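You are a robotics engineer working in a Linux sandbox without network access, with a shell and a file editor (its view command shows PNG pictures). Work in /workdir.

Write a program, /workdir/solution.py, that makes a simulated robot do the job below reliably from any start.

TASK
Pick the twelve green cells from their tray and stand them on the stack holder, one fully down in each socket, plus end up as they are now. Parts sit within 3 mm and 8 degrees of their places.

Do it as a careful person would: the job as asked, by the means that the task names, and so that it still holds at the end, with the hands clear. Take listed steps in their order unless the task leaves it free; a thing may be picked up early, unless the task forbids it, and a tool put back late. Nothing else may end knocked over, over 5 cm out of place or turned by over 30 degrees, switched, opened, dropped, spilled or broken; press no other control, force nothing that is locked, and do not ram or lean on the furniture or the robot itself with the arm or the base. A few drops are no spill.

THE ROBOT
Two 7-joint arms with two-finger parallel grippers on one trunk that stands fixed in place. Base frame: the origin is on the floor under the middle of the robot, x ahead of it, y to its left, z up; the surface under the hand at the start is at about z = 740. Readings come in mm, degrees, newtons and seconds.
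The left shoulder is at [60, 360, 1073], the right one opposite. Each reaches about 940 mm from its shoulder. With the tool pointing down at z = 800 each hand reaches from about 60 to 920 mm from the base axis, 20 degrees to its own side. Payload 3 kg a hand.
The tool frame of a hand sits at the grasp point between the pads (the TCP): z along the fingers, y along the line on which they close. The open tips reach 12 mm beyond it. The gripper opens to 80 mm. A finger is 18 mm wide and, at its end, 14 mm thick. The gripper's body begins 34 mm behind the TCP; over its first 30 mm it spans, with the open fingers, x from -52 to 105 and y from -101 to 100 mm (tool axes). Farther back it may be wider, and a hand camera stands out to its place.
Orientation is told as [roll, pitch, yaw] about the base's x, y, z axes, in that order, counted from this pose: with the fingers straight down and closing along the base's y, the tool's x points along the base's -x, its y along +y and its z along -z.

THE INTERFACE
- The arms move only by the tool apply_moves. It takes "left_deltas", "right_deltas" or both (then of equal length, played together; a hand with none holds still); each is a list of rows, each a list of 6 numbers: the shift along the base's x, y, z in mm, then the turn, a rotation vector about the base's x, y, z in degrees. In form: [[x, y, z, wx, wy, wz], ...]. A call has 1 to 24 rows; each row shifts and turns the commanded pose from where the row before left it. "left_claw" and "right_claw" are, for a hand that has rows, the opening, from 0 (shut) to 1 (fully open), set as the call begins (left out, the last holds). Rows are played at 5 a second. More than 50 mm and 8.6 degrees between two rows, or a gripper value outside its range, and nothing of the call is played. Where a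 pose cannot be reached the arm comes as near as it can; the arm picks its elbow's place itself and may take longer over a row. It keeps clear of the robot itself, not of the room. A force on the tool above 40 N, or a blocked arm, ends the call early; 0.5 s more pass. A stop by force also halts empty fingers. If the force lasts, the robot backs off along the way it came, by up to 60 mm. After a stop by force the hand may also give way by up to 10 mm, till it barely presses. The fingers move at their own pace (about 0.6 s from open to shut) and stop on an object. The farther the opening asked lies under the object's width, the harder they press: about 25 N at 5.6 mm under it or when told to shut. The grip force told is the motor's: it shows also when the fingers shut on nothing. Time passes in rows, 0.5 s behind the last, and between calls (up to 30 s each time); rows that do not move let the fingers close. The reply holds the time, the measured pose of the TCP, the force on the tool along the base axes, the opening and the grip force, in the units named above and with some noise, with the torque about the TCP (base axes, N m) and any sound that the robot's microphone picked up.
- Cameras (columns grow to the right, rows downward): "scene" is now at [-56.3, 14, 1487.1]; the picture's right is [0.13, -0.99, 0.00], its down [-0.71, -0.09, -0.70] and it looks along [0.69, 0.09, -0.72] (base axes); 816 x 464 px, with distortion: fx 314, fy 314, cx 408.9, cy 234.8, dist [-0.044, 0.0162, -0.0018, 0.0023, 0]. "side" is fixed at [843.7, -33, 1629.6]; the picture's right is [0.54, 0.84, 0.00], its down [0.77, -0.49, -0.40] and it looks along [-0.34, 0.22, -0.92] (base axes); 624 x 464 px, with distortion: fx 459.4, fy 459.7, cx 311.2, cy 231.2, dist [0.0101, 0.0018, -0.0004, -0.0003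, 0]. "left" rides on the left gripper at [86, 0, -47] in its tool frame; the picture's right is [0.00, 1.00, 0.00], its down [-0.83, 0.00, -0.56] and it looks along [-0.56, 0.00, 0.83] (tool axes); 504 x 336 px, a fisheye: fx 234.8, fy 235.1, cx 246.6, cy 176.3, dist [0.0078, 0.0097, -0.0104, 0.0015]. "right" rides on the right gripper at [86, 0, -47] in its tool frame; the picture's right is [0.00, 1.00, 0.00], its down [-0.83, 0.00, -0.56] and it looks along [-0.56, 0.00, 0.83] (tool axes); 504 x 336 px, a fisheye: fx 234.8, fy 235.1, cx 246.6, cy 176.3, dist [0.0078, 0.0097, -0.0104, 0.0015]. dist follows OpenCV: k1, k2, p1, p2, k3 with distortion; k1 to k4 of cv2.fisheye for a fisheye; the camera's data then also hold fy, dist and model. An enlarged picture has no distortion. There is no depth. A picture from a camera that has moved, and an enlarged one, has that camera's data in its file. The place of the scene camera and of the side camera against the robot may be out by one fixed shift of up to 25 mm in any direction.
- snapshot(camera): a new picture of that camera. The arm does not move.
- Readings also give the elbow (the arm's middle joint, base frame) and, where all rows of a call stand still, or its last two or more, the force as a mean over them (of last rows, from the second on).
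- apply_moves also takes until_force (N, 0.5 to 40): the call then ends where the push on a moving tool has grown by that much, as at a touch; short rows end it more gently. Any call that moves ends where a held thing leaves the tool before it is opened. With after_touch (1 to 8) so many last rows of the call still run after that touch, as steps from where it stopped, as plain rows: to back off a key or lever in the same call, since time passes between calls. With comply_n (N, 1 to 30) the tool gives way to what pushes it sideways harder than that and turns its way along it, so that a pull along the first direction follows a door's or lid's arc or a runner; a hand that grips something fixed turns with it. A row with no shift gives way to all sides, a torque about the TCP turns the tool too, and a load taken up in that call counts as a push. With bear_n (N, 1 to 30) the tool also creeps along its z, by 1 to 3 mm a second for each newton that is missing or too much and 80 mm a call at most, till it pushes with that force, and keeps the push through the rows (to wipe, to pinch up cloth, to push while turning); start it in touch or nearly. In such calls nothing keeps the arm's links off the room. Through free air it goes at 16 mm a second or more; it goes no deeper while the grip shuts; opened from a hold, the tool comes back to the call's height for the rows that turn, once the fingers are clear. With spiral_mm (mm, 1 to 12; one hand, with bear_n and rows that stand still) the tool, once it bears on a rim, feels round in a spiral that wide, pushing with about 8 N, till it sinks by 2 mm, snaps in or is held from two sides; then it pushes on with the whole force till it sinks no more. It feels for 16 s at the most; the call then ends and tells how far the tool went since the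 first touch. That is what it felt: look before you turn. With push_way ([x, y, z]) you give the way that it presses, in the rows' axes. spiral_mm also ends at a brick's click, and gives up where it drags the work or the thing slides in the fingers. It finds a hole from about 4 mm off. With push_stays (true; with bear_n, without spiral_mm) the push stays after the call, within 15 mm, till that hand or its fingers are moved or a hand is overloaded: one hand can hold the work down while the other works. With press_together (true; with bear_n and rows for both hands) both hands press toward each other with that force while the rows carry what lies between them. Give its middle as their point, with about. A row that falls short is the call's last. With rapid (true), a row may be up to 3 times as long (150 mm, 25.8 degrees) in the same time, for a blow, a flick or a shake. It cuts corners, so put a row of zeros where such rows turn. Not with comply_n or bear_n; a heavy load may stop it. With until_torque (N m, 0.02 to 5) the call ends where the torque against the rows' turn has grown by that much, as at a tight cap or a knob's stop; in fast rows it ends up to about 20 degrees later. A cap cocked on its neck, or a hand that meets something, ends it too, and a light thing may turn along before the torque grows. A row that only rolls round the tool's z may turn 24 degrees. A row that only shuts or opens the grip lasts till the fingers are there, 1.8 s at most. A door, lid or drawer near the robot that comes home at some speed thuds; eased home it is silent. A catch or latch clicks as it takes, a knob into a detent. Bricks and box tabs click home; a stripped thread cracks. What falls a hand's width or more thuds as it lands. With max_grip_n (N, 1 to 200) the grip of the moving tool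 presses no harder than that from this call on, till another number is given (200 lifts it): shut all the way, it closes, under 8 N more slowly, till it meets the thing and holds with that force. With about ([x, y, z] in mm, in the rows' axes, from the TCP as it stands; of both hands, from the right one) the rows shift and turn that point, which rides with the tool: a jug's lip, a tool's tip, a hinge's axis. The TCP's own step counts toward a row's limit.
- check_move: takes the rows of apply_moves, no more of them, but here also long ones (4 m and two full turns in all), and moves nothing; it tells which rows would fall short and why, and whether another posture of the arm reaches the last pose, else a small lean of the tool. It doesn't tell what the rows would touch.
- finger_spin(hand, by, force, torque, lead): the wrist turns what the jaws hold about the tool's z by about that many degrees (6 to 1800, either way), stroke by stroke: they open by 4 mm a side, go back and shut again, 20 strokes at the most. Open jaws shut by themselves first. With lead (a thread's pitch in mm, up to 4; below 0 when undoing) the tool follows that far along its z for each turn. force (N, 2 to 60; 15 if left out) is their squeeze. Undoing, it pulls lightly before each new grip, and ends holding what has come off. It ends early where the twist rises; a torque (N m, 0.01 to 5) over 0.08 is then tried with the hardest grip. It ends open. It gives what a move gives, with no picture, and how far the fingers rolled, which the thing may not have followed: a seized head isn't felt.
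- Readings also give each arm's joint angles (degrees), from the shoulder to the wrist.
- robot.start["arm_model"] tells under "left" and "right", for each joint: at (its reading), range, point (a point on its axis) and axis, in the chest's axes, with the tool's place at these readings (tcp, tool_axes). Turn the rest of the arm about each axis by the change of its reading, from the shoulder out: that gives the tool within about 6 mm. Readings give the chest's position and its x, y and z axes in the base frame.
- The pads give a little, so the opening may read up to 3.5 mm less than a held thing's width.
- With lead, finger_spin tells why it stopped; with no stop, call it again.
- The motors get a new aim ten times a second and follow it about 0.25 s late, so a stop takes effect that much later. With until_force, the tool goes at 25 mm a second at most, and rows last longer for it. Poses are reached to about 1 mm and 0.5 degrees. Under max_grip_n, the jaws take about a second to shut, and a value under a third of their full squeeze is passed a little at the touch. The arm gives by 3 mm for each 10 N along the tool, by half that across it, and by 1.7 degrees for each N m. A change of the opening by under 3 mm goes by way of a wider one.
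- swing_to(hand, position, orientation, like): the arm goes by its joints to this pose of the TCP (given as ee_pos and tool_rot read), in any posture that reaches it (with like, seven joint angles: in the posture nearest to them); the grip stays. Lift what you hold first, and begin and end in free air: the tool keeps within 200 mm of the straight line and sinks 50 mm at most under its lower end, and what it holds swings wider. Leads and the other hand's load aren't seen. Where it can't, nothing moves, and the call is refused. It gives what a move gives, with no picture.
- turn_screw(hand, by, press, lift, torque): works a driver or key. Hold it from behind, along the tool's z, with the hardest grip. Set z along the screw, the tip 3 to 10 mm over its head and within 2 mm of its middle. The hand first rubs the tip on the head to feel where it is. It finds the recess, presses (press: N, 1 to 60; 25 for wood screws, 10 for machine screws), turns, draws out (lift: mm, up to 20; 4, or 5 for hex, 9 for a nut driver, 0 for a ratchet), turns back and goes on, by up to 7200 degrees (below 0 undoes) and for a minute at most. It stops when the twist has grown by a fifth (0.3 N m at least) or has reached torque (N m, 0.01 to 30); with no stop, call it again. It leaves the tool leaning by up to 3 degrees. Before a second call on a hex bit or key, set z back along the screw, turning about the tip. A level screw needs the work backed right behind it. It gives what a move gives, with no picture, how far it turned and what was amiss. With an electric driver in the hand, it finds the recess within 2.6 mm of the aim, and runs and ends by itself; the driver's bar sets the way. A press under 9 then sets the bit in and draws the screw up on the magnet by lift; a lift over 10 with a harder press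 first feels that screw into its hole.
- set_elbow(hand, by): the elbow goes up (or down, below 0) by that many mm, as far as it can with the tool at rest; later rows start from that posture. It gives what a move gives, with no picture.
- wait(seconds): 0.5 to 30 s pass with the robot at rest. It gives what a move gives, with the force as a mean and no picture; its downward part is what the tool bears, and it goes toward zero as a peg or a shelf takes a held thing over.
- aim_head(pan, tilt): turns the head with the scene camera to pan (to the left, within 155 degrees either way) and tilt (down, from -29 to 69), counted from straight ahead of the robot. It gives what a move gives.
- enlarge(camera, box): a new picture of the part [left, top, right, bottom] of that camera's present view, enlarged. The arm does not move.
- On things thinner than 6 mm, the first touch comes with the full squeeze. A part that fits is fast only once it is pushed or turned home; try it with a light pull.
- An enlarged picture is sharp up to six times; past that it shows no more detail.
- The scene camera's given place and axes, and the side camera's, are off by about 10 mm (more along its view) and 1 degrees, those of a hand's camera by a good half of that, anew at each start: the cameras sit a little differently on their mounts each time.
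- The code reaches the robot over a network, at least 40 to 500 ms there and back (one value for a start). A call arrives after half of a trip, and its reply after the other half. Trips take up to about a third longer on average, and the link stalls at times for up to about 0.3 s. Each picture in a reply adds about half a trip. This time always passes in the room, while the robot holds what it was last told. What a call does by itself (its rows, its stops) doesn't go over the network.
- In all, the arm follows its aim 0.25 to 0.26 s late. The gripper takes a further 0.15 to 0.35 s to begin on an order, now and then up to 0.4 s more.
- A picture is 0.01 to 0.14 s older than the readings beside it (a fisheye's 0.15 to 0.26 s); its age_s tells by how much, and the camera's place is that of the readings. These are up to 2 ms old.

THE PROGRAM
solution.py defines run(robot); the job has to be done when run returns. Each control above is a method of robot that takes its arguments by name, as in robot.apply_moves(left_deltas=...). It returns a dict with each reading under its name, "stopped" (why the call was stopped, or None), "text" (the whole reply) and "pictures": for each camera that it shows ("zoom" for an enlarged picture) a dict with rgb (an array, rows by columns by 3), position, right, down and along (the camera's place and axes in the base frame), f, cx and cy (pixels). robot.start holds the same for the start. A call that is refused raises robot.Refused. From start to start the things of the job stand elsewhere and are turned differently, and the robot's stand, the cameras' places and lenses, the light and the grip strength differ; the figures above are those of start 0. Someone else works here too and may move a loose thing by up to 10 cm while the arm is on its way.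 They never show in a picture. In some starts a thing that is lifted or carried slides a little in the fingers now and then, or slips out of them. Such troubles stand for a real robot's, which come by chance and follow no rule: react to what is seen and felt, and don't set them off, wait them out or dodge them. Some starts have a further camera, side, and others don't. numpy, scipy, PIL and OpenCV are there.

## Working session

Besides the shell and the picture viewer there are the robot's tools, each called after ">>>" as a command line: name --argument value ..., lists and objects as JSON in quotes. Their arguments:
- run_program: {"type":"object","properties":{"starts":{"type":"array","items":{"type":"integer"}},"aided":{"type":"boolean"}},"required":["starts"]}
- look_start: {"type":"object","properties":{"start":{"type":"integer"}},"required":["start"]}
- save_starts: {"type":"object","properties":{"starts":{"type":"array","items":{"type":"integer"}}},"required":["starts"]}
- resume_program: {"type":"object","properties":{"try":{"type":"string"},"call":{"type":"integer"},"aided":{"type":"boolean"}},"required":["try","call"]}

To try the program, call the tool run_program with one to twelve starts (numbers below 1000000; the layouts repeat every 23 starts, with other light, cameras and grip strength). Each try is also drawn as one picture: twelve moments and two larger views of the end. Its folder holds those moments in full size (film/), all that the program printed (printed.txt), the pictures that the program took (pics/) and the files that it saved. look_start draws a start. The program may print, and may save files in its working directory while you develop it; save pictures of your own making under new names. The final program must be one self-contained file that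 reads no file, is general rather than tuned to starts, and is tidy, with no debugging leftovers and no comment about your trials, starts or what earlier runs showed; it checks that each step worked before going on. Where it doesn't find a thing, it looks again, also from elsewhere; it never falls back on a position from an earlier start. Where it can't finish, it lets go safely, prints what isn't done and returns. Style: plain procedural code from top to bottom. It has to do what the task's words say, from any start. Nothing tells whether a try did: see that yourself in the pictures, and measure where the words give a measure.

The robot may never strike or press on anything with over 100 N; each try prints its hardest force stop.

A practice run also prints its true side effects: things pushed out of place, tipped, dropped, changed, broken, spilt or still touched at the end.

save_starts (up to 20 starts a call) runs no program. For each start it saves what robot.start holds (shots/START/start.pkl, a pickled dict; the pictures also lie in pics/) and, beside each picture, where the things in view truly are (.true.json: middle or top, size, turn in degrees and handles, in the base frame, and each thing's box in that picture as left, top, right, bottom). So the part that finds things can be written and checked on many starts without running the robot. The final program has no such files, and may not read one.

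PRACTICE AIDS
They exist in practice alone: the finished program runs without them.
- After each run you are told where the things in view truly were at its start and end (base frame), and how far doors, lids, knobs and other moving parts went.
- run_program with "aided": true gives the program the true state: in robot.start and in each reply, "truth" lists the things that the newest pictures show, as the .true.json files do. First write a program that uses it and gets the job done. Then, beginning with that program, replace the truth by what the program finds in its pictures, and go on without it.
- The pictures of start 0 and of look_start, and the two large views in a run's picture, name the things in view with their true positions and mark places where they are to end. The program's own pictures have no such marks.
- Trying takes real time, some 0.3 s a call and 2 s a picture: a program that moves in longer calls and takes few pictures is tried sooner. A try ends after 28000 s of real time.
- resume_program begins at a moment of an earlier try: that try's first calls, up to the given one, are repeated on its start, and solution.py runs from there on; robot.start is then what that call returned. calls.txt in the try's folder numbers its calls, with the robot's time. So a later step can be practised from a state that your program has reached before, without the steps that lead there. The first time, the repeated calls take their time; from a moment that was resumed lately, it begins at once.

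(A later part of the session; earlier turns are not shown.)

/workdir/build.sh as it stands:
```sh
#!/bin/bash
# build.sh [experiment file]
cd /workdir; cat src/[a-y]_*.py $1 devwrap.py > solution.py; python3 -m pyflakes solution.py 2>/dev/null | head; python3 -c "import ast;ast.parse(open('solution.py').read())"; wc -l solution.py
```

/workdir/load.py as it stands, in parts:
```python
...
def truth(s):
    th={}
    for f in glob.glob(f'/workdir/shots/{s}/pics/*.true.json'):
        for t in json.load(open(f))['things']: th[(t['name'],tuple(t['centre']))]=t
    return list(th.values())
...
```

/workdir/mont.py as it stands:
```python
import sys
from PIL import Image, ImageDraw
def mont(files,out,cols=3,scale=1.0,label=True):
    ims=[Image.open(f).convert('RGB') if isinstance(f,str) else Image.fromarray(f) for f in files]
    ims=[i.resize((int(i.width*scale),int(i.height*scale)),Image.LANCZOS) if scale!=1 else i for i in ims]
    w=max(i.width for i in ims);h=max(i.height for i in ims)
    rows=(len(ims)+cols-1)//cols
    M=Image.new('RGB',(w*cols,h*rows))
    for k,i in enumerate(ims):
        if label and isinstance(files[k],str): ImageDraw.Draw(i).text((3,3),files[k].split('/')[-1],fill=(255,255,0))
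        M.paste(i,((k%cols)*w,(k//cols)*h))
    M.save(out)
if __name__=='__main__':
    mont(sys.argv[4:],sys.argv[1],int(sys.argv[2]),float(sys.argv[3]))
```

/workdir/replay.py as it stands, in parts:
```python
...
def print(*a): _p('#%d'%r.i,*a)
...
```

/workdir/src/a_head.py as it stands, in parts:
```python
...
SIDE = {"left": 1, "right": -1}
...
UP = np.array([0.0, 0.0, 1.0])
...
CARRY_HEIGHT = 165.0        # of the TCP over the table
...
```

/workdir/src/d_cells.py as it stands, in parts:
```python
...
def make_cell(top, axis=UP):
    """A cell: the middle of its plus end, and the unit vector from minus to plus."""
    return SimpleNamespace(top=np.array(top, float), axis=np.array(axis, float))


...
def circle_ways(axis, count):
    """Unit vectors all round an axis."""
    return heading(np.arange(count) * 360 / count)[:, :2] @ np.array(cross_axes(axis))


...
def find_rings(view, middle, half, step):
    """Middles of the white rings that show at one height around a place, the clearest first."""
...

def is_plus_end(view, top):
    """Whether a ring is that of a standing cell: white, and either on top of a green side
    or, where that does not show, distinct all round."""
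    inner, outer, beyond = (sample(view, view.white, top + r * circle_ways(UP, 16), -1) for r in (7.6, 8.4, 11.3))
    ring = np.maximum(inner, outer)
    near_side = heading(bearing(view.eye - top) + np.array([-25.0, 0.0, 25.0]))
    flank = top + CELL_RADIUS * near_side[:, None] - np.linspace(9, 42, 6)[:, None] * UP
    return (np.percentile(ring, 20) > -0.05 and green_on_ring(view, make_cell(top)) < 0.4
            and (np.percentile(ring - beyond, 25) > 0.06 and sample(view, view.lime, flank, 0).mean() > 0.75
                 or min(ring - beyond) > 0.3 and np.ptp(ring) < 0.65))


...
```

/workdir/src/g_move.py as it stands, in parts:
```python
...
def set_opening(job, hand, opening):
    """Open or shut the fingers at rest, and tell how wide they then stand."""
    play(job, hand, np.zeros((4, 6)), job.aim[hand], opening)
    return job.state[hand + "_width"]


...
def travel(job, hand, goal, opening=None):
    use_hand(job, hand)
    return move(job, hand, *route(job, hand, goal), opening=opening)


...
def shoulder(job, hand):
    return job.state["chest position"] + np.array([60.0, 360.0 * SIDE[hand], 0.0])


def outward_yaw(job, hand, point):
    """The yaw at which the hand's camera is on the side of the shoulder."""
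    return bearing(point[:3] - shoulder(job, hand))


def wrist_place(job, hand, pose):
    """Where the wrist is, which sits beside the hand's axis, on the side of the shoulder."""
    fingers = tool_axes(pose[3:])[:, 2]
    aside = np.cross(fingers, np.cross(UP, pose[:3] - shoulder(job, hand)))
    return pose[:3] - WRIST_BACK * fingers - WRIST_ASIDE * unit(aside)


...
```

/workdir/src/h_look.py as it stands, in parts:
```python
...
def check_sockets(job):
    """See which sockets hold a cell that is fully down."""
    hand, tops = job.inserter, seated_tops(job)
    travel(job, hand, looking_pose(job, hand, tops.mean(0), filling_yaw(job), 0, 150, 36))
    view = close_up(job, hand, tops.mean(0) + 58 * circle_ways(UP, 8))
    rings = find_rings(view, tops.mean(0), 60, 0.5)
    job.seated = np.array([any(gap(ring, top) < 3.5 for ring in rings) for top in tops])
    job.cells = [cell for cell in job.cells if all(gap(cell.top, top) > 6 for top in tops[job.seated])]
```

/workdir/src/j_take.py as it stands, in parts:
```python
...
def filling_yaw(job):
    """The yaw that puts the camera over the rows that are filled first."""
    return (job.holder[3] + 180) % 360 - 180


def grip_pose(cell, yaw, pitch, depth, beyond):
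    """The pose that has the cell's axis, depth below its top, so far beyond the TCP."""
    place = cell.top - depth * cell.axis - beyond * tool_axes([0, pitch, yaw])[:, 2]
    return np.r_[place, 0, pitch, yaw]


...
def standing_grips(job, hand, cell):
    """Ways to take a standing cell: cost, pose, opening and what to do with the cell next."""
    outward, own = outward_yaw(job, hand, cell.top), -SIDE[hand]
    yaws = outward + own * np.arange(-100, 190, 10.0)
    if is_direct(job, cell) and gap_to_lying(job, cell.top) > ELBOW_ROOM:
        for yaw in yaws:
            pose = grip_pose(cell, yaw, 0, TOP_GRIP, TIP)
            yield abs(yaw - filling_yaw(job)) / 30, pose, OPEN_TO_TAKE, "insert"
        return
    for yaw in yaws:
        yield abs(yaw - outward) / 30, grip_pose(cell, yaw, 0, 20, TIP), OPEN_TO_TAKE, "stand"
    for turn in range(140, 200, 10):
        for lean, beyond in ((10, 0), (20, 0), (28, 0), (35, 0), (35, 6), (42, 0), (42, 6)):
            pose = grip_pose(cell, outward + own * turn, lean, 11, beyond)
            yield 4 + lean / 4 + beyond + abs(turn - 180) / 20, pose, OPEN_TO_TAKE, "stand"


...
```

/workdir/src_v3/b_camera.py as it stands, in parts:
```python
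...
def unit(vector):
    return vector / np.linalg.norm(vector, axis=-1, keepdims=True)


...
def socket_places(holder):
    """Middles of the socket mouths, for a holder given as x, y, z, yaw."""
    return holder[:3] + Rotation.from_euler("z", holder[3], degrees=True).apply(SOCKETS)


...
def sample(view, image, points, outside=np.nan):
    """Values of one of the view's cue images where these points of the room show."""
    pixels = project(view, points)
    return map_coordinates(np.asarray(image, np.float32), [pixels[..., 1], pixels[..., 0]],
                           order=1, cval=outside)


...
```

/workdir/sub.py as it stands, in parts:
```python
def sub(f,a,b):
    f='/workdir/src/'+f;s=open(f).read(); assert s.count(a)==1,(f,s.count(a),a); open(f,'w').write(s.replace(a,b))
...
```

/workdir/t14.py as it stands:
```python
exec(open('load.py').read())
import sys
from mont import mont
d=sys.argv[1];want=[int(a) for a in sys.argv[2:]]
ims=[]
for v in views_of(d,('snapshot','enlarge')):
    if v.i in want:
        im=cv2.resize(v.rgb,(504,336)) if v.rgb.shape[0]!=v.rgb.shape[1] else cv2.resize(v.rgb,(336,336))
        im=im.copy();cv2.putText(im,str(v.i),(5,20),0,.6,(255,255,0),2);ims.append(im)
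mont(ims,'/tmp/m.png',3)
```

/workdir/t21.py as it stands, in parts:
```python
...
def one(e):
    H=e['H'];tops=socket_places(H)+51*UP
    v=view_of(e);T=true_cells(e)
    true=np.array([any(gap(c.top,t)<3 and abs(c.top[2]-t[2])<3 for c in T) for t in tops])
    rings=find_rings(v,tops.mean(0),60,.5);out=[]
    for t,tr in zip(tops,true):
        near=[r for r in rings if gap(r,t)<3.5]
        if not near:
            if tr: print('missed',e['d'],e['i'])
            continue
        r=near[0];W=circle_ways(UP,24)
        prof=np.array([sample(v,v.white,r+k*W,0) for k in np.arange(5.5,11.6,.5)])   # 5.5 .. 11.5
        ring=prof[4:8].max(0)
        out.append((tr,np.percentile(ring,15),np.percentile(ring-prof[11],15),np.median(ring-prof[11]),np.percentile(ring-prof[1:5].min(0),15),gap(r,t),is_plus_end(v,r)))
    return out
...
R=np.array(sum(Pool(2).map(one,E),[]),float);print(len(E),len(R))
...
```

```bash
cd /workdir && cat > /tmp/p4.py <<'E'
exec(open('/workdir/sub.py').read())
sub('j_take.py','(35, 6), (42, 0), (42, 6)):','(35, 6), (42, 6), (42, 9), (48, 9), (48, 12)):')
sub('d_cells.py','''def is_plus_end(view, top):''','''def ring_whiteness(view, top):
    """How white a standing cell's ring is, at places all round it."""
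    return np.maximum(*(sample(view, view.white, top + r * circle_ways(UP, 16), -1) for r in (7.6, 8.4)))


def is_plus_end(view, top):''')
sub('d_cells.py','''    inner, outer, beyond = (sample(view, view.white, top + r * circle_ways(UP, 16), -1) for r in (7.6, 8.4, 11.3))
    ring = np.maximum(inner, outer)
''','''    ring, beyond = ring_whiteness(view, top), sample(view, view.white, top + 11.3 * circle_ways(UP, 16), -1)
''')
sub('h_look.py','''    rings = find_rings(view, tops.mean(0), 60, 0.5)
''','''    rings = [ring for ring in find_rings(view, tops.mean(0), 60, 0.5)
             if np.percentile(ring_whiteness(view, ring), 20) > 0.1]
''')
E
python3 /tmp/p4.py; sed -i 's/np.percentile(ring,15),np.percentile(ring-prof\[11\],15)/np.percentile(ring_whiteness(v,r),20),np.percentile(ring_whiteness(v,r),35)/' t21.py; python3 t21.py 012 014 015 016;  python3 - <<'E'
exec(open('load.py').read())
job=SimpleNamespace(state={'chest position':np.array([0,0,1073.])});R=[]
for s in range(23):
    for t in truth(s):
        if t['name']=='battery cell':
            c=make_cell(np.array(t['centre'])+[0,0,32.5])
            R.append((round(min(np.linalg.norm(wrist_place(job,h,grip_pose(c,outward_yaw(job,h,c.top)+180,42,11,6))-shoulder(job,h)) for h in SIDE),1),s,t['centre']))
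print(sorted(R)[-8:])
E
```

```text
496 3064
true 3015
[[0.21 0.36 0.34 0.   0.06 0.  ]
 [0.33 0.39 0.41 0.12 0.06 0.  ]
 [0.4  0.44 0.53 0.19 0.09 0.  ]
 [0.67 0.7  1.23 0.66 0.75 1.  ]
 [0.78 0.81 2.26 0.78 1.28 1.  ]
 [0.91 0.92 2.71 0.97 2.59 1.  ]]
false 49
[[-1.6  -0.34 -0.01  0.    2.66  0.  ]
 [-1.56 -0.33 -0.    0.    2.67  0.  ]
 [-1.42 -0.31  0.01  0.    2.71  0.  ]
 [-0.21  0.13  0.09  0.01  3.21  0.  ]
 [-0.08  0.24  0.15  0.01  3.45  0.  ]
 [ 0.01  0.38  0.9   0.04  3.47  0.  ]]
[(np.float64(693.0), 22, [869.0, 21.0, 772.0]), (np.float64(697.5), 3, [892.0, -68.0, 772.0]), (np.float64(699.4), 22, [874.0, -16.0, 772.0]), (np.float64(699.9), 0, [919.0, 150.0, 772.0]), (np.float64(706.0), 14, [886.0, -27.0, 772.0]), (np.float64(706.8), 13, [892.0, -40.0, 772.0]), (np.float64(708.2), 8, [915.0, 103.0, 772.0]), (np.float64(715.3), 7, [904.0, 47.0, 772.0])]
```

```bash
cd /workdir && cat > e8.py <<'E'


_insert = insert
_drops = []
def insert(job, hand, held):
    rng = np.random.default_rng(int(abs(job.robot.start["right_ee_pos"][0]) * 10) + len(_drops))
    if len(_drops) >= 2 or job.seated.sum() < (rng.integers(1, 6), rng.integers(6, 14))[len(_drops)]:
        if len(_drops) >= 2 or job.seated.sum() < 11: return _insert(job, hand, held)
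    _drops.append(1)
    mouth = socket_places(job.holder)[np.flatnonzero(~job.seated)[0]]
    here = job.aim[hand]
    back = unit(here[:2] - mouth[:2]) * rng.choice([0, 0, 15, 30]) + rng.uniform(-3.5, 3.5, 2)
    pose = np.r_[mouth[:2] + back, job.table + CARRY_HEIGHT, 0, 0, filling_yaw(job)]
    travel(job, hand, pose)
    set_opening(job, hand, 40); set_opening(job, hand, 0)
    print("DROPPED at", pose.round(), "seated", job.seated.sum())
    return False
E
./build.sh e8.py
```

```text
1388 solution.py
```

>>> run_program --starts '[55,56,57,58,59,60,61,63,64,76]' --aided true

```text
start 55: the program ran to its end; ended at 2115 s after 1179 calls; force stops 0; side effects: none; picture: runs/017_start55/film.png
truly, at the start (base frame, mm): battery cell middle [516.0, -208.0, 772.0], turned -151.0 degrees; battery cell middle [809.0, 69.0, 772.0], turned 83.0 degrees; battery cell middle [696.0, -132.0, 772.0], turned 128.0 degrees; battery cell middle [776.0, -169.0, 772.0], turned -109.0 degrees; battery cell middle [851.0, -3.0, 772.0], turned -44.0 degrees; battery cell middle [691.0, 156.0, 772.0], turned -1.0 degrees; battery cell middle [638.0, 173.0, 772.0], turned -176.0 degrees; battery cell middle [479.0, -114.0, 772.0], turned 72.0 degrees; battery cell middle [525.0, 109.0, 772.0], turned 92.0 degrees; battery cell middle [499.0, 52.0, 772.0], turned 70.0 degrees; battery cell middle [519.0, -168.0, 772.0], turned -26.0 degrees; battery cell middle [775.0, 143.0, 772.0], turned -169.0 degrees; cell tray middle [688.0, -9.0, 752.0], turned -90.0 degrees; suction cup middle [718.0, -419.0, 770.0], turned -90.0 degrees; suction cup middle [718.0, -520.0, 830.0], turned -90.0 degrees
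truly, at the end (base frame, mm): battery cell middle [670.0, -203.0, 788.0], turned 155.0 degrees; battery cell middle [688.0, -254.0, 788.0], turned -77.0 degrees; battery cell middle [671.0, -244.0, 788.0], turned 129.0 degrees; battery cell middle [670.0, -224.0, 788.0], turned -102.0 degrees; battery cell middle [706.0, -203.0, 788.0], turned -61.0 degrees; battery cell middle [706.0, -224.0, 788.0], turned -4.0 degrees; battery cell middle [688.0, -214.0, 788.0], turned -160.0 degrees; battery cell middle [706.0, -183.0, 788.0], turned 142.0 degrees; battery cell middle [688.0, -194.0, 788.0], turned 82.0 degrees; battery cell middle [688.0, -234.0, 788.0], turned 63.0 degrees; battery cell middle [670.0, -183.0, 788.0], turned -26.0 degrees; battery cell middle [706.0, -244.0, 788.0], turned 55.0 degrees; retaining plate middle [718.0, -579.0, 838.0], turned -90.0 degrees; suction cup middle [718.0, -541.0, 830.0], turned -90.0 degrees; suction cup middle [718.0, -520.0, 830.0], turned -90.0 degrees; suction cup middle [718.0, -419.0, 770.0], turned -90.0 degrees
calls 1180 real s 2843 cpu 144

start 56: the program ran to its end; ended at 678 s after 420 calls; force stops 0; side effects: none; picture: runs/017_start56/film.png
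truly, at the start (base frame, mm): battery cell middle [889.0, 180.0, 772.0], turned -60.0 degrees; battery cell middle [843.0, 277.0, 772.0], turned 81.0 degrees; battery cell middle [808.0, -131.0, 772.0], turned -82.0 degrees; battery cell middle [472.0, 115.0, 772.0], turned 144.0 degrees; battery cell middle [532.0, 124.0, 772.0], turned -41.0 degrees; battery cell middle [463.0, -74.0, 772.0], turned 163.0 degrees; battery cell middle [548.0, -136.0, 772.0], turned -178.0 degrees; battery cell middle [522.0, -51.0, 772.0], turned -117.0 degrees; battery cell middle [849.0, 43.0, 772.0], turned 136.0 degrees; battery cell middle [533.0, 209.0, 772.0], turned -165.0 degrees; battery cell middle [488.0, 20.0, 772.0], turned 115.0 degrees; battery cell middle [531.0, 30.0, 772.0], turned -178.0 degrees; suction cup middle [718.0, -319.0, 770.0], turned -90.0 degrees; suction cup middle [718.0, -420.0, 830.0], turned -90.0 degrees; suction cup middle [718.0, -441.0, 830.0], turned -90.0 degrees; cell tray middle [688.0, 91.0, 752.0], turned -90.0 degrees
truly, at the end (base frame, mm): battery cell middle [706.0, -104.0, 788.0], turned -73.0 degrees; battery cell middle [706.0, -82.0, 788.0], turned 67.0 degrees; battery cell middle [670.0, -144.0, 788.0], turned -78.0 degrees; battery cell middle [706.0, -144.0, 788.0], turned 122.0 degrees; battery cell middle [688.0, -93.0, 788.0], turned -39.0 degrees; battery cell middle [688.0, -134.0, 788.0], turned 168.0 degrees; battery cell middle [670.0, -124.0, 788.0], turned -173.0 degrees; battery cell middle [670.0, -83.0, 788.0], turned -119.0 degrees; battery cell middle [670.0, -103.0, 788.0], turned 152.0 degrees; battery cell middle [706.0, -124.0, 788.0], turned -165.0 degrees; battery cell middle [688.0, -114.0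, 788.0], turned 113.0 degrees; battery cell middle [688.0, -155.0, 788.0], turned -179.0 degrees; suction cup middle [718.0, -537.0, 830.0], turned -90.0 degrees; torn suction cup middle [718.0, -517.0, 830.0], turned -90.0 degrees; retaining plate middle [718.0, -479.0, 838.0], turned -90.0 degrees; suction cup middle [718.0, -441.0, 830.0], turned -90.0 degrees
calls 421 real s 801 cpu 32

start 57: the program ran to its end; ended at 1492 s after 906 calls; force stops 0; side effects: none; picture: runs/017_start57/film.png
truly, at the start (base frame, mm): battery cell middle [912.0, -240.0, 772.0], turned -68.0 degrees; battery cell middle [743.0, 97.0, 772.0], turned -159.0 degrees; battery cell middle [789.0, 29.0, 772.0], turned -50.0 degrees; battery cell middle [845.0, -137.0, 772.0], turned 169.0 degrees; battery cell middle [491.0, -43.0, 772.0], turned 31.0 degrees; battery cell middle [489.0, -217.0, 772.0], turned -141.0 degrees; battery cell middle [549.0, -170.0, 772.0], turned -150.0 degrees; battery cell middle [686.0, 106.0, 772.0], turned 156.0 degrees; battery cell middle [518.0, -93.0, 772.0], turned 54.0 degrees; battery cell middle [645.0, -184.0, 772.0], turned -45.0 degrees; battery cell middle [837.0, -182.0, 772.0], turned -123.0 degrees; battery cell middle [565.0, -248.0, 772.0], turned 83.0 degrees; suction cup middle [718.0, -570.0, 830.0], turned -90.0 degrees; suction cup middle [718.0, -469.0, 770.0], turned -90.0 degrees; suction cup middle [718.0, -591.0, 830.0], turned -90.0 degrees; retaining plate middle [718.0, -629.0, 838.0], turned -90.0 degrees
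truly, at the end (base frame, mm): battery cell middle [706.0, -254.0, 788.0], turned -81.0 degrees; battery cell middle [987.0, -165.0, 749.0], turned -166.0 degrees; battery cell middle [688.0, -243.0, 788.0], turned -52.0 degrees; battery cell middle [706.0, -274.0, 788.0], turned 153.0 degrees; battery cell middle [688.0, -284.0, 788.0], turned 34.0 degrees; battery cell middle [670.0, -233.0, 788.0], turned -131.0 degrees; battery cell middle [670.0, -274.0, 788.0], turned -150.0 degrees; battery cell middle [688.0, -264.0, 788.0], turned 159.0 degrees; battery cell middle [688.0, -304.0, 788.0], turned 53.0 degrees; battery cell middle [670.0, -294.0, 788.0], turned -41.0 degrees; battery cell middle [706.0, -294.0, 788.0], turned -30.0 degrees; battery cell middle [670.0, -253.0, 788.0], turned -130.0 degrees; suction cup middle [718.0, -570.0, 830.0], turned -90.0 degrees; suction cup middle [718.0, -591.0, 830.0], turned -90.0 degrees; retaining plate middle [718.0, -629.0, 838.0], turned -90.0 degrees; torn suction cup middle [718.0, -667.0, 830.0], turned -90.0 degrees
calls 907 real s 1958 cpu 129

start 58: the program ran to its end; ended at 903 s after 539 calls; force stops 0; side effects: none; picture: runs/017_start58/film.png
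truly, at the start (base frame, mm): battery cell middle [489.0, 110.0, 772.0], turned 122.0 degrees; battery cell middle [818.0, 93.0, 772.0], turned -29.0 degrees; battery cell middle [674.0, 280.0, 772.0], turned -154.0 degrees; battery cell middle [509.0, 6.0, 772.0], turned 23.0 degrees; battery cell middle [810.0, -68.0, 772.0], turned -177.0 degrees; battery cell middle [537.0, -97.0, 772.0], turned 150.0 degrees; battery cell middle [569.0, 116.0, 772.0], turned -58.0 degrees; battery cell middle [532.0, -38.0, 772.0], turned -168.0 degrees; battery cell middle [558.0, 185.0, 772.0], turned -87.0 degrees; battery cell middle [468.0, 152.0, 772.0], turned -56.0 degrees; battery cell middle [815.0, 234.0, 772.0], turned -74.0 degrees; battery cell middle [739.0, 255.0, 772.0], turned -173.0 degrees; suction cup middle [718.0, -319.0, 770.0], turned -90.0 degrees; suction cup middle [718.0, -420.0, 830.0], turned -90.0 degrees; suction cup middle [718.0, -441.0, 830.0], turned -90.0 degrees; retaining plate middle [718.0, -479.0, 838.0], turned -90.0 degrees
truly, at the end (base frame, mm): battery cell middle [688.0, -114.0, 788.0], turned 146.0 degrees; battery cell middle [670.0, -103.0, 788.0], turned 88.0 degrees; battery cell middle [706.0, -103.0, 788.0], turned -161.0 degrees; battery cell middle [670.0, -83.0, 788.0], turned 22.0 degrees; battery cell middle [888.0, -46.0, 749.0], turned -147.0 degrees; battery cell middle [670.0, -144.0, 788.0], turned 150.0 degrees; battery cell middle [688.0, -134.0, 788.0], turned -63.0 degrees; battery cell middle [670.0, -124.0, 788.0], turned -153.0 degrees; battery cell middle [688.0, -93.0, 788.0], turned -83.0 degrees; battery cell middle [706.0, -145.0, 788.0], turned -57.0 degrees; battery cell middle [688.0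, -154.0, 788.0], turned -53.0 degrees; battery cell middle [706.0, -124.0, 788.0], turned 133.0 degrees; suction cup middle [718.0, -537.0, 830.0], turned -90.0 degrees; torn suction cup middle [718.0, -517.0, 830.0], turned -90.0 degrees; retaining plate middle [718.0, -479.0, 838.0], turned -90.0 degrees; suction cup middle [718.0, -441.0, 830.0], turned -90.0 degrees
calls 540 real s 1058 cpu 56

start 59: the program ran to its end; ended at 2653 s after 1486 calls; force stops 0; side effects: none; picture: runs/017_start59/film.png
truly, at the start (base frame, mm): battery cell middle [894.0, -201.0, 772.0], turned -173.0 degrees; battery cell middle [595.0, -122.0, 772.0], turned -24.0 degrees; battery cell middle [556.0, 30.0, 772.0], turned -63.0 degrees; battery cell middle [614.0, -200.0, 772.0], turned 168.0 degrees; battery cell middle [678.0, 182.0, 772.0], turned -122.0 degrees; battery cell middle [892.0, -40.0, 772.0], turned 145.0 degrees; battery cell middle [827.0, -154.0, 772.0], turned 122.0 degrees; battery cell middle [636.0, -160.0, 772.0], turned 27.0 degrees; battery cell middle [667.0, 130.0, 772.0], turned 71.0 degrees; battery cell middle [645.0, 12.0, 772.0], turned -9.0 degrees; battery cell middle [610.0, 141.0, 772.0], turned -33.0 degrees; battery cell middle [541.0, 99.0, 772.0], turned 104.0 degrees; cell tray middle [738.0, -9.0, 752.0], turned -90.0 degrees
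truly, at the end (base frame, mm): battery cell middle [738.0, -214.0, 788.0], turned 176.0 degrees; battery cell middle [720.0, -224.0, 788.0], turned -27.0 degrees; battery cell middle [738.0, -255.0, 788.0], turned -78.0 degrees; battery cell middle [720.0, -204.0, 788.0], turned -6.0 degrees; battery cell middle [756.0, -224.0, 788.0], turned -120.0 degrees; battery cell middle [738.0, -234.0, 788.0], turned 139.0 degrees; battery cell middle [756.0, -204.0, 788.0], turned -72.0 degrees; battery cell middle [720.0, -244.0, 788.0], turned 7.0 degrees; battery cell middle [1007.0, -140.0, 749.0], turned 110.0 degrees; battery cell middle [720.0, -183.0, 788.0], turned -10.0 degrees; battery cell middle [756.0, -245.0, 788.0], turned -39.0 degrees; battery cell middle [738.0, -193.0, 788.0], turned 97.0 degrees; retaining plate middle [768.0, -579.0, 838.0], turned -90.0 degrees; suction cup middle [768.0, -541.0, 830.0], turned -90.0 degrees; suction cup middle [768.0, -520.0, 830.0], turned -90.0 degrees; torn suction cup middle [768.0, -617.0, 830.0], turned -90.0 degrees
calls 1487 real s 3623 cpu 279

start 60: the program ran to its end; ended at 848 s after 519 calls; force stops 0; side effects: group cell on the floor; picture: runs/017_start60/film.png
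truly, at the start (base frame, mm): battery cell middle [457.0, 56.0, 772.0], turned 153.0 degrees; battery cell middle [518.0, -150.0, 772.0], turned 110.0 degrees; battery cell middle [597.0, -135.0, 772.0], turned -64.0 degrees; battery cell middle [573.0, 284.0, 772.0], turned -47.0 degrees; battery cell middle [517.0, -64.0, 772.0], turned -17.0 degrees; battery cell middle [886.0, -27.0, 772.0], turned 83.0 degrees; battery cell middle [539.0, 120.0, 772.0], turned 72.0 degrees; battery cell middle [724.0, 233.0, 772.0], turned -163.0 degrees; battery cell middle [770.0, 37.0, 772.0], turned 131.0 degrees; battery cell middle [480.0, -21.0, 772.0], turned -172.0 degrees; battery cell middle [566.0, 49.0, 772.0], turned 7.0 degrees; battery cell middle [514.0, 71.0, 772.0], turned 97.0 degrees; suction cup middle [718.0, -420.0, 830.0], turned -90.0 degrees; suction cup middle [718.0, -319.0, 770.0], turned -90.0 degrees; suction cup middle [718.0, -441.0, 830.0], turned -90.0 degrees; retaining plate middle [718.0, -479.0, 838.0], turned -90.0 degrees
truly, at the end (base frame, mm): battery cell middle [688.0, -93.0, 788.0], turned 156.0 degrees; battery cell middle [688.0, -155.0, 788.0], turned -35.0 degrees; battery cell middle [670.0, -144.0, 788.0], turned -65.0 degrees; battery cell middle [706.0, -124.0, 788.0], turned -57.0 degrees; battery cell middle [670.0, -103.0, 788.0], turned -20.0 degrees; battery cell middle [706.0, -104.0, 788.0], turned 90.0 degrees; battery cell middle [94.0, -491.0, 9.0], turned -130.0 degrees; battery cell middle [706.0, -144.0, 788.0], turned -131.0 degrees; battery cell middle [670.0, -124.0, 788.0], turned 155.0 degrees; battery cell middle [688.0, -134.0, 788.0], turned -172.0 degrees; battery cell middle [671.0, -83.0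, 788.0], turned 8.0 degrees; battery cell middle [688.0, -113.0, 788.0], turned 93.0 degrees; suction cup middle [718.0, -537.0, 830.0], turned -90.0 degrees; torn suction cup middle [718.0, -517.0, 830.0], turned -90.0 degrees; retaining plate middle [718.0, -479.0, 838.0], turned -90.0 degrees; scrap tray middle [718.0, -669.0, 757.0], turned -90.0 degrees
calls 520 real s 970 cpu 54

start 61: the program ran to its end; ended at 1097 s after 644 calls; force stops 0; side effects: none; picture: runs/017_start61/film.png
truly, at the start (base frame, mm): battery cell middle [539.0, 31.0, 772.0], turned 142.0 degrees; battery cell middle [505.0, -26.0, 772.0], turned 106.0 degrees; battery cell middle [830.0, 0.0, 772.0], turned 117.0 degrees; battery cell middle [816.0, -174.0, 772.0], turned 25.0 degrees; battery cell middle [515.0, -101.0, 772.0], turned 163.0 degrees; battery cell middle [581.0, -217.0, 772.0], turned -157.0 degrees; battery cell middle [501.0, -192.0, 772.0], turned 130.0 degrees; battery cell middle [603.0, 93.0, 772.0], turned -138.0 degrees; battery cell middle [874.0, -187.0, 772.0], turned -75.0 degrees; battery cell middle [704.0, -75.0, 776.0], turned -27.0 degrees; battery cell middle [665.0, 112.0, 772.0], turned -88.0 degrees; battery cell middle [580.0, -152.0, 772.0], turned 84.0 degrees; suction cup middle [718.0, -570.0, 830.0], turned -90.0 degrees; suction cup middle [718.0, -469.0, 770.0], turned -90.0 degrees; suction cup middle [718.0, -591.0, 830.0], turned -90.0 degrees; cell tray middle [688.0, -59.0, 752.0], turned -90.0 degrees
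truly, at the end (base frame, mm): battery cell middle [688.0, -264.0, 788.0], turned 142.0 degrees; battery cell middle [688.0, -284.0, 788.0], turned 109.0 degrees; battery cell middle [706.0, -254.0, 788.0], turned 119.0 degrees; battery cell middle [670.0, -274.0, 788.0], turned 22.0 degrees; battery cell middle [688.0, -305.0, 788.0], turned -144.0 degrees; battery cell middle [670.0, -294.0, 788.0], turned -152.0 degrees; battery cell middle [670.0, -233.0, 788.0], turned 132.0 degrees; battery cell middle [688.0, -243.0, 788.0], turned -139.0 degrees; battery cell middle [716.0, -175.0, 749.0], turned 90.0 degrees; battery cell middle [670.0, -254.0, 788.0], turned -30.0 degrees; battery cell middle [706.0, -295.0, 788.0], turned -88.0 degrees; battery cell middle [706.0, -274.0, 788.0], turned 147.0 degrees; suction cup middle [718.0, -570.0, 830.0], turned -90.0 degrees; suction cup middle [718.0, -591.0, 830.0], turned -90.0 degrees; retaining plate middle [718.0, -629.0, 838.0], turned -90.0 degrees; torn suction cup middle [718.0, -667.0, 830.0], turned -90.0 degrees
calls 645 real s 1230 cpu 70

start 63: the program ran to its end; ended at 1137 s after 623 calls; force stops 0; side effects: none; picture: runs/017_start63/film.png
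truly, at the start (base frame, mm): battery cell middle [684.0, 297.0, 772.0], turned 125.0 degrees; battery cell middle [606.0, 197.0, 772.0], turned -124.0 degrees; battery cell middle [506.0, 28.0, 772.0], turned 145.0 degrees; battery cell middle [798.0, 147.0, 772.0], turned 173.0 degrees; battery cell middle [470.0, 146.0, 772.0], turned 13.0 degrees; battery cell middle [841.0, 103.0, 772.0], turned -89.0 degrees; battery cell middle [798.0, -58.0, 772.0], turned -6.0 degrees; battery cell middle [608.0, 316.0, 772.0], turned 28.0 degrees; battery cell middle [852.0, 309.0, 772.0], turned -130.0 degrees; battery cell middle [567.0, -3.0, 772.0], turned -118.0 degrees; battery cell middle [563.0, 300.0, 772.0], turned 38.0 degrees; battery cell middle [544.0, 86.0, 772.0], turned 138.0 degrees; suction cup middle [718.0, -269.0, 770.0], turned -90.0 degrees; suction cup middle [718.0, -370.0, 830.0], turned -90.0 degrees; suction cup middle [718.0, -391.0, 830.0], turned -90.0 degrees; retaining plate middle [718.0, -429.0, 838.0], turned -90.0 degrees
truly, at the end (base frame, mm): battery cell middle [706.0, -73.0, 788.0], turned 115.0 degrees; battery cell middle [688.0, -43.0, 788.0], turned -120.0 degrees; battery cell middle [670.0, -53.0, 788.0], turned 144.0 degrees; battery cell middle [688.0, -64.0, 788.0], turned 9.0 degrees; battery cell middle [706.0, -94.0, 788.0], turned 12.0 degrees; battery cell middle [670.0, -74.0, 788.0], turned 89.0 degrees; battery cell middle [688.0, -84.0, 788.0], turned -53.0 degrees; battery cell middle [706.0, -53.0, 788.0], turned 130.0 degrees; battery cell middle [688.0, -105.0, 788.0], turned -156.0 degrees; battery cell middle [670.0, -94.0, 788.0], turned -112.0 degrees; battery cell middle [706.0, -33.0, 788.0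], turned -117.0 degrees; battery cell middle [670.0, -33.0, 788.0], turned 136.0 degrees; suction cup middle [718.0, -487.0, 830.0], turned -90.0 degrees; torn suction cup middle [718.0, -467.0, 830.0], turned -90.0 degrees; retaining plate middle [718.0, -429.0, 838.0], turned -90.0 degrees; suction cup middle [718.0, -391.0, 830.0], turned -90.0 degrees
calls 624 real s 1247 cpu 56

start 64: the program ran to its end; ended at 1887 s after 977 calls; force stops 0; side effects: none; picture: runs/017_start64/film.png
truly, at the start (base frame, mm): battery cell middle [793.0, -102.0, 772.0], turned -119.0 degrees; battery cell middle [558.0, -12.0, 772.0], turned -22.0 degrees; battery cell middle [696.0, 295.0, 772.0], turned 146.0 degrees; battery cell middle [847.0, 219.0, 772.0], turned -3.0 degrees; battery cell middle [467.0, 219.0, 772.0], turned 63.0 degrees; battery cell middle [811.0, 158.0, 772.0], turned 178.0 degrees; battery cell middle [553.0, 237.0, 772.0], turned 55.0 degrees; battery cell middle [882.0, 146.0, 772.0], turned 101.0 degrees; battery cell middle [500.0, 152.0, 772.0], turned -25.0 degrees; battery cell middle [562.0, 92.0, 772.0], turned -76.0 degrees; battery cell middle [830.0, 104.0, 772.0], turned -72.0 degrees; battery cell middle [689.0, 25.0, 772.0], turned -134.0 degrees; suction cup middle [718.0, -269.0, 770.0], turned -90.0 degrees; suction cup middle [718.0, -370.0, 830.0], turned -90.0 degrees; suction cup middle [718.0, -391.0, 830.0], turned -90.0 degrees; cell tray middle [688.0, 141.0, 752.0], turned -90.0 degrees
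truly, at the end (base frame, mm): battery cell middle [1023.0, -376.0, 749.0], turned 152.0 degrees; battery cell middle [670.0, -74.0, 788.0], turned -27.0 degrees; battery cell middle [706.0, -53.0, 788.0], turned 97.0 degrees; battery cell middle [688.0, -105.0, 788.0], turned -35.0 degrees; battery cell middle [706.0, -74.0, 788.0], turned 58.0 degrees; battery cell middle [688.0, -84.0, 788.0], turned 157.0 degrees; battery cell middle [706.0, -94.0, 788.0], turned 54.0 degrees; battery cell middle [670.0, -33.0, 788.0], turned 129.0 degrees; battery cell middle [688.0, -43.0, 788.0], turned -24.0 degrees; battery cell middle [688.0, -63.0, 788.0], turned -81.0 degrees; battery cell middle [670.0, -53.0, 788.0], turned 129.0 degrees; battery cell middle [670.0, -95.0, 788.0], turned -136.0 degrees; suction cup middle [718.0, -487.0, 830.0], turned -90.0 degrees; torn suction cup middle [718.0, -467.0, 830.0], turned -90.0 degrees; retaining plate middle [718.0, -429.0, 838.0], turned -90.0 degrees; suction cup middle [718.0, -391.0, 830.0], turned -90.0 degrees
calls 978 real s 2407 cpu 162

start 76: the program ran to its end; ended at 3883 s after 2009 calls; force stops 0; side effects: none; picture: runs/017_start76/film.png
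truly, at the start (base frame, mm): battery cell middle [456.0, 74.0, 772.0], turned 171.0 degrees; battery cell middle [904.0, 47.0, 772.0], turned 65.0 degrees; battery cell middle [555.0, -60.0, 772.0], turned 143.0 degrees; battery cell middle [724.0, 156.0, 772.0], turned -176.0 degrees; battery cell middle [516.0, 20.0, 772.0], turned -83.0 degrees; battery cell middle [542.0, 180.0, 772.0], turned -68.0 degrees; battery cell middle [862.0, -211.0, 772.0], turned 115.0 degrees; battery cell middle [549.0, -275.0, 772.0], turned 101.0 degrees; battery cell middle [805.0, -143.0, 772.0], turned -60.0 degrees; battery cell middle [774.0, 31.0, 772.0], turned -31.0 degrees; battery cell middle [756.0, -148.0, 772.0], turned 5.0 degrees; battery cell middle [542.0, -171.0, 772.0], turned 84.0 degrees; suction cup middle [718.0, -419.0, 770.0], turned -90.0 degrees; suction cup middle [718.0, -520.0, 830.0], turned -90.0 degrees; cell tray middle [692.0, 9.0, 752.0], turned -91.0 degrees; suction cup middle [718.0, -541.0, 830.0], turned -90.0 degrees
truly, at the end (base frame, mm): battery cell middle [500.0, -220.0, 772.0], turned -138.0 degrees; battery cell middle [688.0, -255.0, 788.0], turned 134.0 degrees; battery cell middle [698.0, -208.0, 779.0], turned 163.0 degrees; battery cell middle [540.0, -100.0, 772.0], turned -58.0 degrees; battery cell middle [579.0, -359.0, 772.0], turned -82.0 degrees; battery cell middle [500.0, -160.0, 772.0], turned 27.0 degrees; battery cell middle [519.0, -341.0, 772.0], turned -55.0 degrees; battery cell middle [670.0, -204.0, 788.0], turned 102.0 degrees; battery cell middle [670.0, -224.0, 788.0], turned -55.0 degrees; battery cell middle [520.0, -279.0, 772.0], turned -46.0 degrees; battery cell middle [670.0, -244.0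, 788.0], turned 8.0 degrees; battery cell middle [671.0, -183.0, 788.0], turned 83.0 degrees; retaining plate middle [718.0, -579.0, 838.0], turned -90.0 degrees; suction cup middle [718.0, -541.0, 830.0], turned -90.0 degrees; suction cup middle [718.0, -520.0, 830.0], turned -90.0 degrees; torn suction cup middle [718.0, -617.0, 830.0], turned -90.0 degrees
calls 2010 real s 4863 cpu 214
```

```bash
cd /workdir; python3 - <<'E'
import glob,re,pickle,numpy as np
D=[];n=0
for d in sorted(glob.glob('runs/01[1-7]_*')):
    H=pickle.load(open(d+'/job.pkl','rb'))[1];L=open(d+'/dev.txt').read().split('\n');n+=1
    for l in L:
        if 'not done' in l and 'left the tool' in l:
            x=[float(v) for v in re.findall(r'-?\d+\.',l.split('[')[-1])];D.append(round(np.hypot(x[0]-H[0],x[1]-H[1])))
print(n,len(D),sorted(D))
E
for s in 58 61 76; do echo == $s; python3 rep2.py runs/017_start$s 0 400 | cut -c1-110 | grep -v "unwound\|put stand" | uniq -f1 | head -24; done
```

```text
== 58
#37 cells 12 lying 0 t 78.8 
#149 DROPPED at [652 -130 905 0 0 0] seated 1 
#162 study [599.2 -136.9 749.3] [-1 -0.1 0.01] 0.92 pol 1.2/0.0
#166 take right lay [566.8 -140.1 749.5] fit [0 -0 0] 0.9 [0 0 6] 0.0 
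#176 put lay [500 -180 748.6] [-0 -1 5] off by [-0.3 -0.3 0.3] 
#187 study [499.4 -182.7 748.9] [-1 -0.09 0.01] 0.93 pol 1.1/-0.0
#191 take right stand [467.1 -185.7 749.2] fit [-0 0.1 0] 0.95 [0 -17 5] 0.0 
#433 DROPPED at [692 -88 905 0 0 0] seated 11 
#448 study [888.6 -46 749] [-0.54 0.84 -0] 0.91 pol 1.4/0.0
#448 not taken right (([871., -19., 749]), ([-0.5, 0.8, -0])) 
#457 study [888 -46 749.1] [-0.55 0.84 0] 0.98 pol 1.3/0.0
#457 not taken right (([870., -19., 749]), ([-0.5, 0.8, 0])) 
#467 study [888.3 -45.6 748.8] [-0.55 0.84 -0.01] 0.91 pol 1.1/0.0
#467 not taken right (([871., -18., 749]), ([-0.5, 0.8, -0])) 
#479 study [888.2 -45.7 748.8] [-0.54 0.84 -0] 0.97 pol 1.4/0.0
#479 not taken right (([871., -18., 749]), ([-0.5, 0.8, -0])) 
#479 search 0 
#539 Not done: 1 of the sockets are empty 
== 61
#37 cells 12 lying 0 t 76.8 
#92 DROPPED at [670 -274 905 0 0 0] seated 1 
#98 search 1 
#109 study [426.9 -490.1 749.2] [-0.73 0.68 -0] 0.96 pol 1.2/0.0
#113 take right stand [403 -468.1 749.1] fit [-0.1 -0.1 0] 0.98 [0 -17 -43] 0.0 
#153 take right insert [705.5 -75 805] fit [-3.2 -0.5 5.3] 0.73 [0 0 4] 0.0 
#196 [call 196 apply_moves stopped: row 9 (right hand): the held thing left the tool;] 
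#196 not done row 9 (right hand): the held thing left the tool;  0.0 [595 -200 903 -0 0 -0] 
#209 study [565.4 -90.5 749.6] [0.99 -0.11 0] 1.0 pol 0.6/-0.2
#213 take right lay [597.7 -94.2 749.7] fit [-0 -0.1 -0.3] 1.0 [0 0 -7] 0.9 
#223 [call 223 apply_moves stopped: row 2 (right hand): the held thing left the tool;] 
#224 put lay [500 -200 749] [0 0 154] off by [-0 -1.2 14.9] 
#224 not done row 3 (right hand): touch; the commanded pose now lies on the row's line, as far along as the to
#236 study [513.6 -213.5 749.4] [-0.9 0.43 0] 0.97 pol 1.0/-0.0
#240 take right stand [484.3 -199.5 749.6] fit [-0 -0.1 -0.1] 0.97 [0 -17 -26] 0.0 
#326 [call 326 apply_moves stopped: row 7 (right hand): the held thing left the tool;] 
#326 not done row 7 (right hand): the held thing left the tool;  0.0 [440 -460 907 0 -0 2] 
#339 study [387.4 -510.6 749.7] [-0.71 -0.71 -0.02] 0.99 pol 0.8/-0.0
#343 take right stand [364.5 -533.6 749.1] fit [0.1 -0.1 -0.3] 0.94 [0 -17 45] 0.0 
#469 DROPPED at [706 -234 905 0 0 0] seated 11 
#482 study [715.7 -172.2 749.9] [1 -0.04 -0.01] 0.88 pol 0.6/-0.3
#486 take right lay [748.2 -173.5 749.6] fit [0.1 -0 -0.1] 0.91 [0 30 88] 0.7 
#487 missed [0 10.2 20.5 0 -0.2 -0.1] row 2 (right hand): touch; the commanded pose now lies on the row's line
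#498 study [715.8 -172.4 750] [1 -0.04 0.01] 0.96 pol 0.6/-0.3
== 76
#39 cells 12 lying 0 t 97.8 
#182 DROPPED at [687 -257 905 0 0 0] seated 4 
#195 study [696.8 -209.4 778.9] [0.3 0.96 -0] 0.7 pol 0.3/-0.0
#196 not taken right (([706., -178., 779]), ([0.3, 1 , -0])) 
#205 study [697 -209.3 778.6] [0.29 0.96 0.04] 0.67 pol 0.3/0.0
#205 not taken right (([706., -178., 780]), ([0.3, 1 , 0])) 
#233 study [696.9 -209.4 778] [0.28 0.96 0.06] 0.62 pol 0.5/0.3
#233 not taken right (([706., -178., 780]), ([0.3, 1 , 0.1])) 
#260 not done None 33.5 [579 -360 905 -1 -0 -0] 
#289 not done None 33.4 [580 -361 905 0 0 -0] 
#318 not done None 33.1 [520 -280 905 0 -1 -1] 
#347 not done None 33.2 [519 -280 905 -0 0 -2] 
#376 not done None 33.4 [500 -219 905 -1 0 7] 
#405 not done None 33.4 [498 -222 905 -1 -1 6] 
#434 not done None 33.4 [521 -140 905 0 0 14] 
#463 not done None 33.4 [520 -140 905 1 0 14] 
#493 not done None 33.8 [519 -339 905 0 -0 -9] 
#522 not done None 33.6 [520 -340 905 -0 0 -9] 
#553 study [697.2 -209.1 778.8] [0.29 0.96 0.02] 0.69 pol 0.6/0.5
#553 not taken right (([707., -178., 779]), ([0.3, 1 , 0])) 
#580 not done None 33.4 [578 -360 905 1 -0 0] 
#609 not done None 33.3 [519 -280 905 0 -0 -1] 
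#639 not done None 33.5 [519 -141 905 0 -1 14] 
#668 not done None 33.5 [497 -220 905 0 -1 6] Traceback (most recent call last):
  File "<stdin>", line 7, in <module>
IndexError: list index out of range
```

```bash
cd /workdir && python3 - <<'E'
import glob,re,pickle,numpy as np
D=[];n=0
for d in sorted(glob.glob('runs/01[1-7]_*')):
    H=pickle.load(open(d+'/job.pkl','rb'))[1];log=None;n+=1
    for l in open(d+'/dev.txt'):
        if '[call' in l and 'left the tool' in l:
            log=log or pickle.load(open(d+'/log.pkl','rb'));nme,k,o=log[int(l.split()[2])];h='left' if 'left_deltas' in k else 'right'
            p=o[h+'_ee_pos'];D.append(round(np.hypot(p[0]-H[0],p[1]-H[1])))
print(n,len(D),sorted(D))
E
sed -n '/^#233/,/^#260/p' runs/017_start76/dev.txt | cut -c1-130; python3 t14.py runs/017_start76 189 192 195; cp /tmp/m.png /tmp/m1.png;  python3 t14.py runs/017_start61 476 479 482; python3 -c "
import cv2,numpy as np
cv2.imwrite('/tmp/m.png',np.vstack([cv2.imread('/tmp/m1.png'),cv2.imread('/tmp/m.png')]))"
```

```text
59 54 [17, 22, 43, 50, 54, 66, 77, 81, 114, 116, 117, 130, 157, 165, 168, 176, 187, 187, 189, 195, 197, 201, 202, 204, 209, 210, 211, 211, 213, 214, 220, 222, 223, 226, 239, 239, 241, 251, 253, 259, 264, 264, 267, 294, 305, 311, 313, 330, 342, 353, 368, 368, 375, 395]
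#233 study [ 696.9 -209.4  778. ] [0.28 0.96 0.06] 0.62 [array([ 0.39,  0.34, -0.23]), array([0.04, 0.06, 0.22], dtype=float32)]
#233 not taken right (array([ 706., -178.,  780.]), array([0.3, 1. , 0.1]))
#240 take right insert [515.1  18.9 805.2] fit [ 0.5  1.  -0.2] 0.94 [ 0.  0. -0.] 0.0
#244 held [-1.   0.   4.3] change [-0.2  0.1 -0.3] [ 0.1 -0.8  0. ] 0.85
#247 held [-1.2  0.1  4. ] change [-0.  -0.   0.1] [-0.  -0.1  0. ] 0.86
#250 held [-1.3  0.1  4. ] change [-0.1 -0.   0. ] [-0.1  0.1 -0. ] 0.86
#252   spot 130.0
#255 held [-1.3  0.1  4.1] change [ 0.1 -0.1 -0. ] [ 0.1 -0.1  0. ] 0.9
#258 put stand [ 580.  -360.   772.7] [-1.  0.  0.] off by [-0.2 -0.7 -0.1]
#260   not done None 33.5 [ 579. -360.  905.   -1.   -0.   -0.]
```

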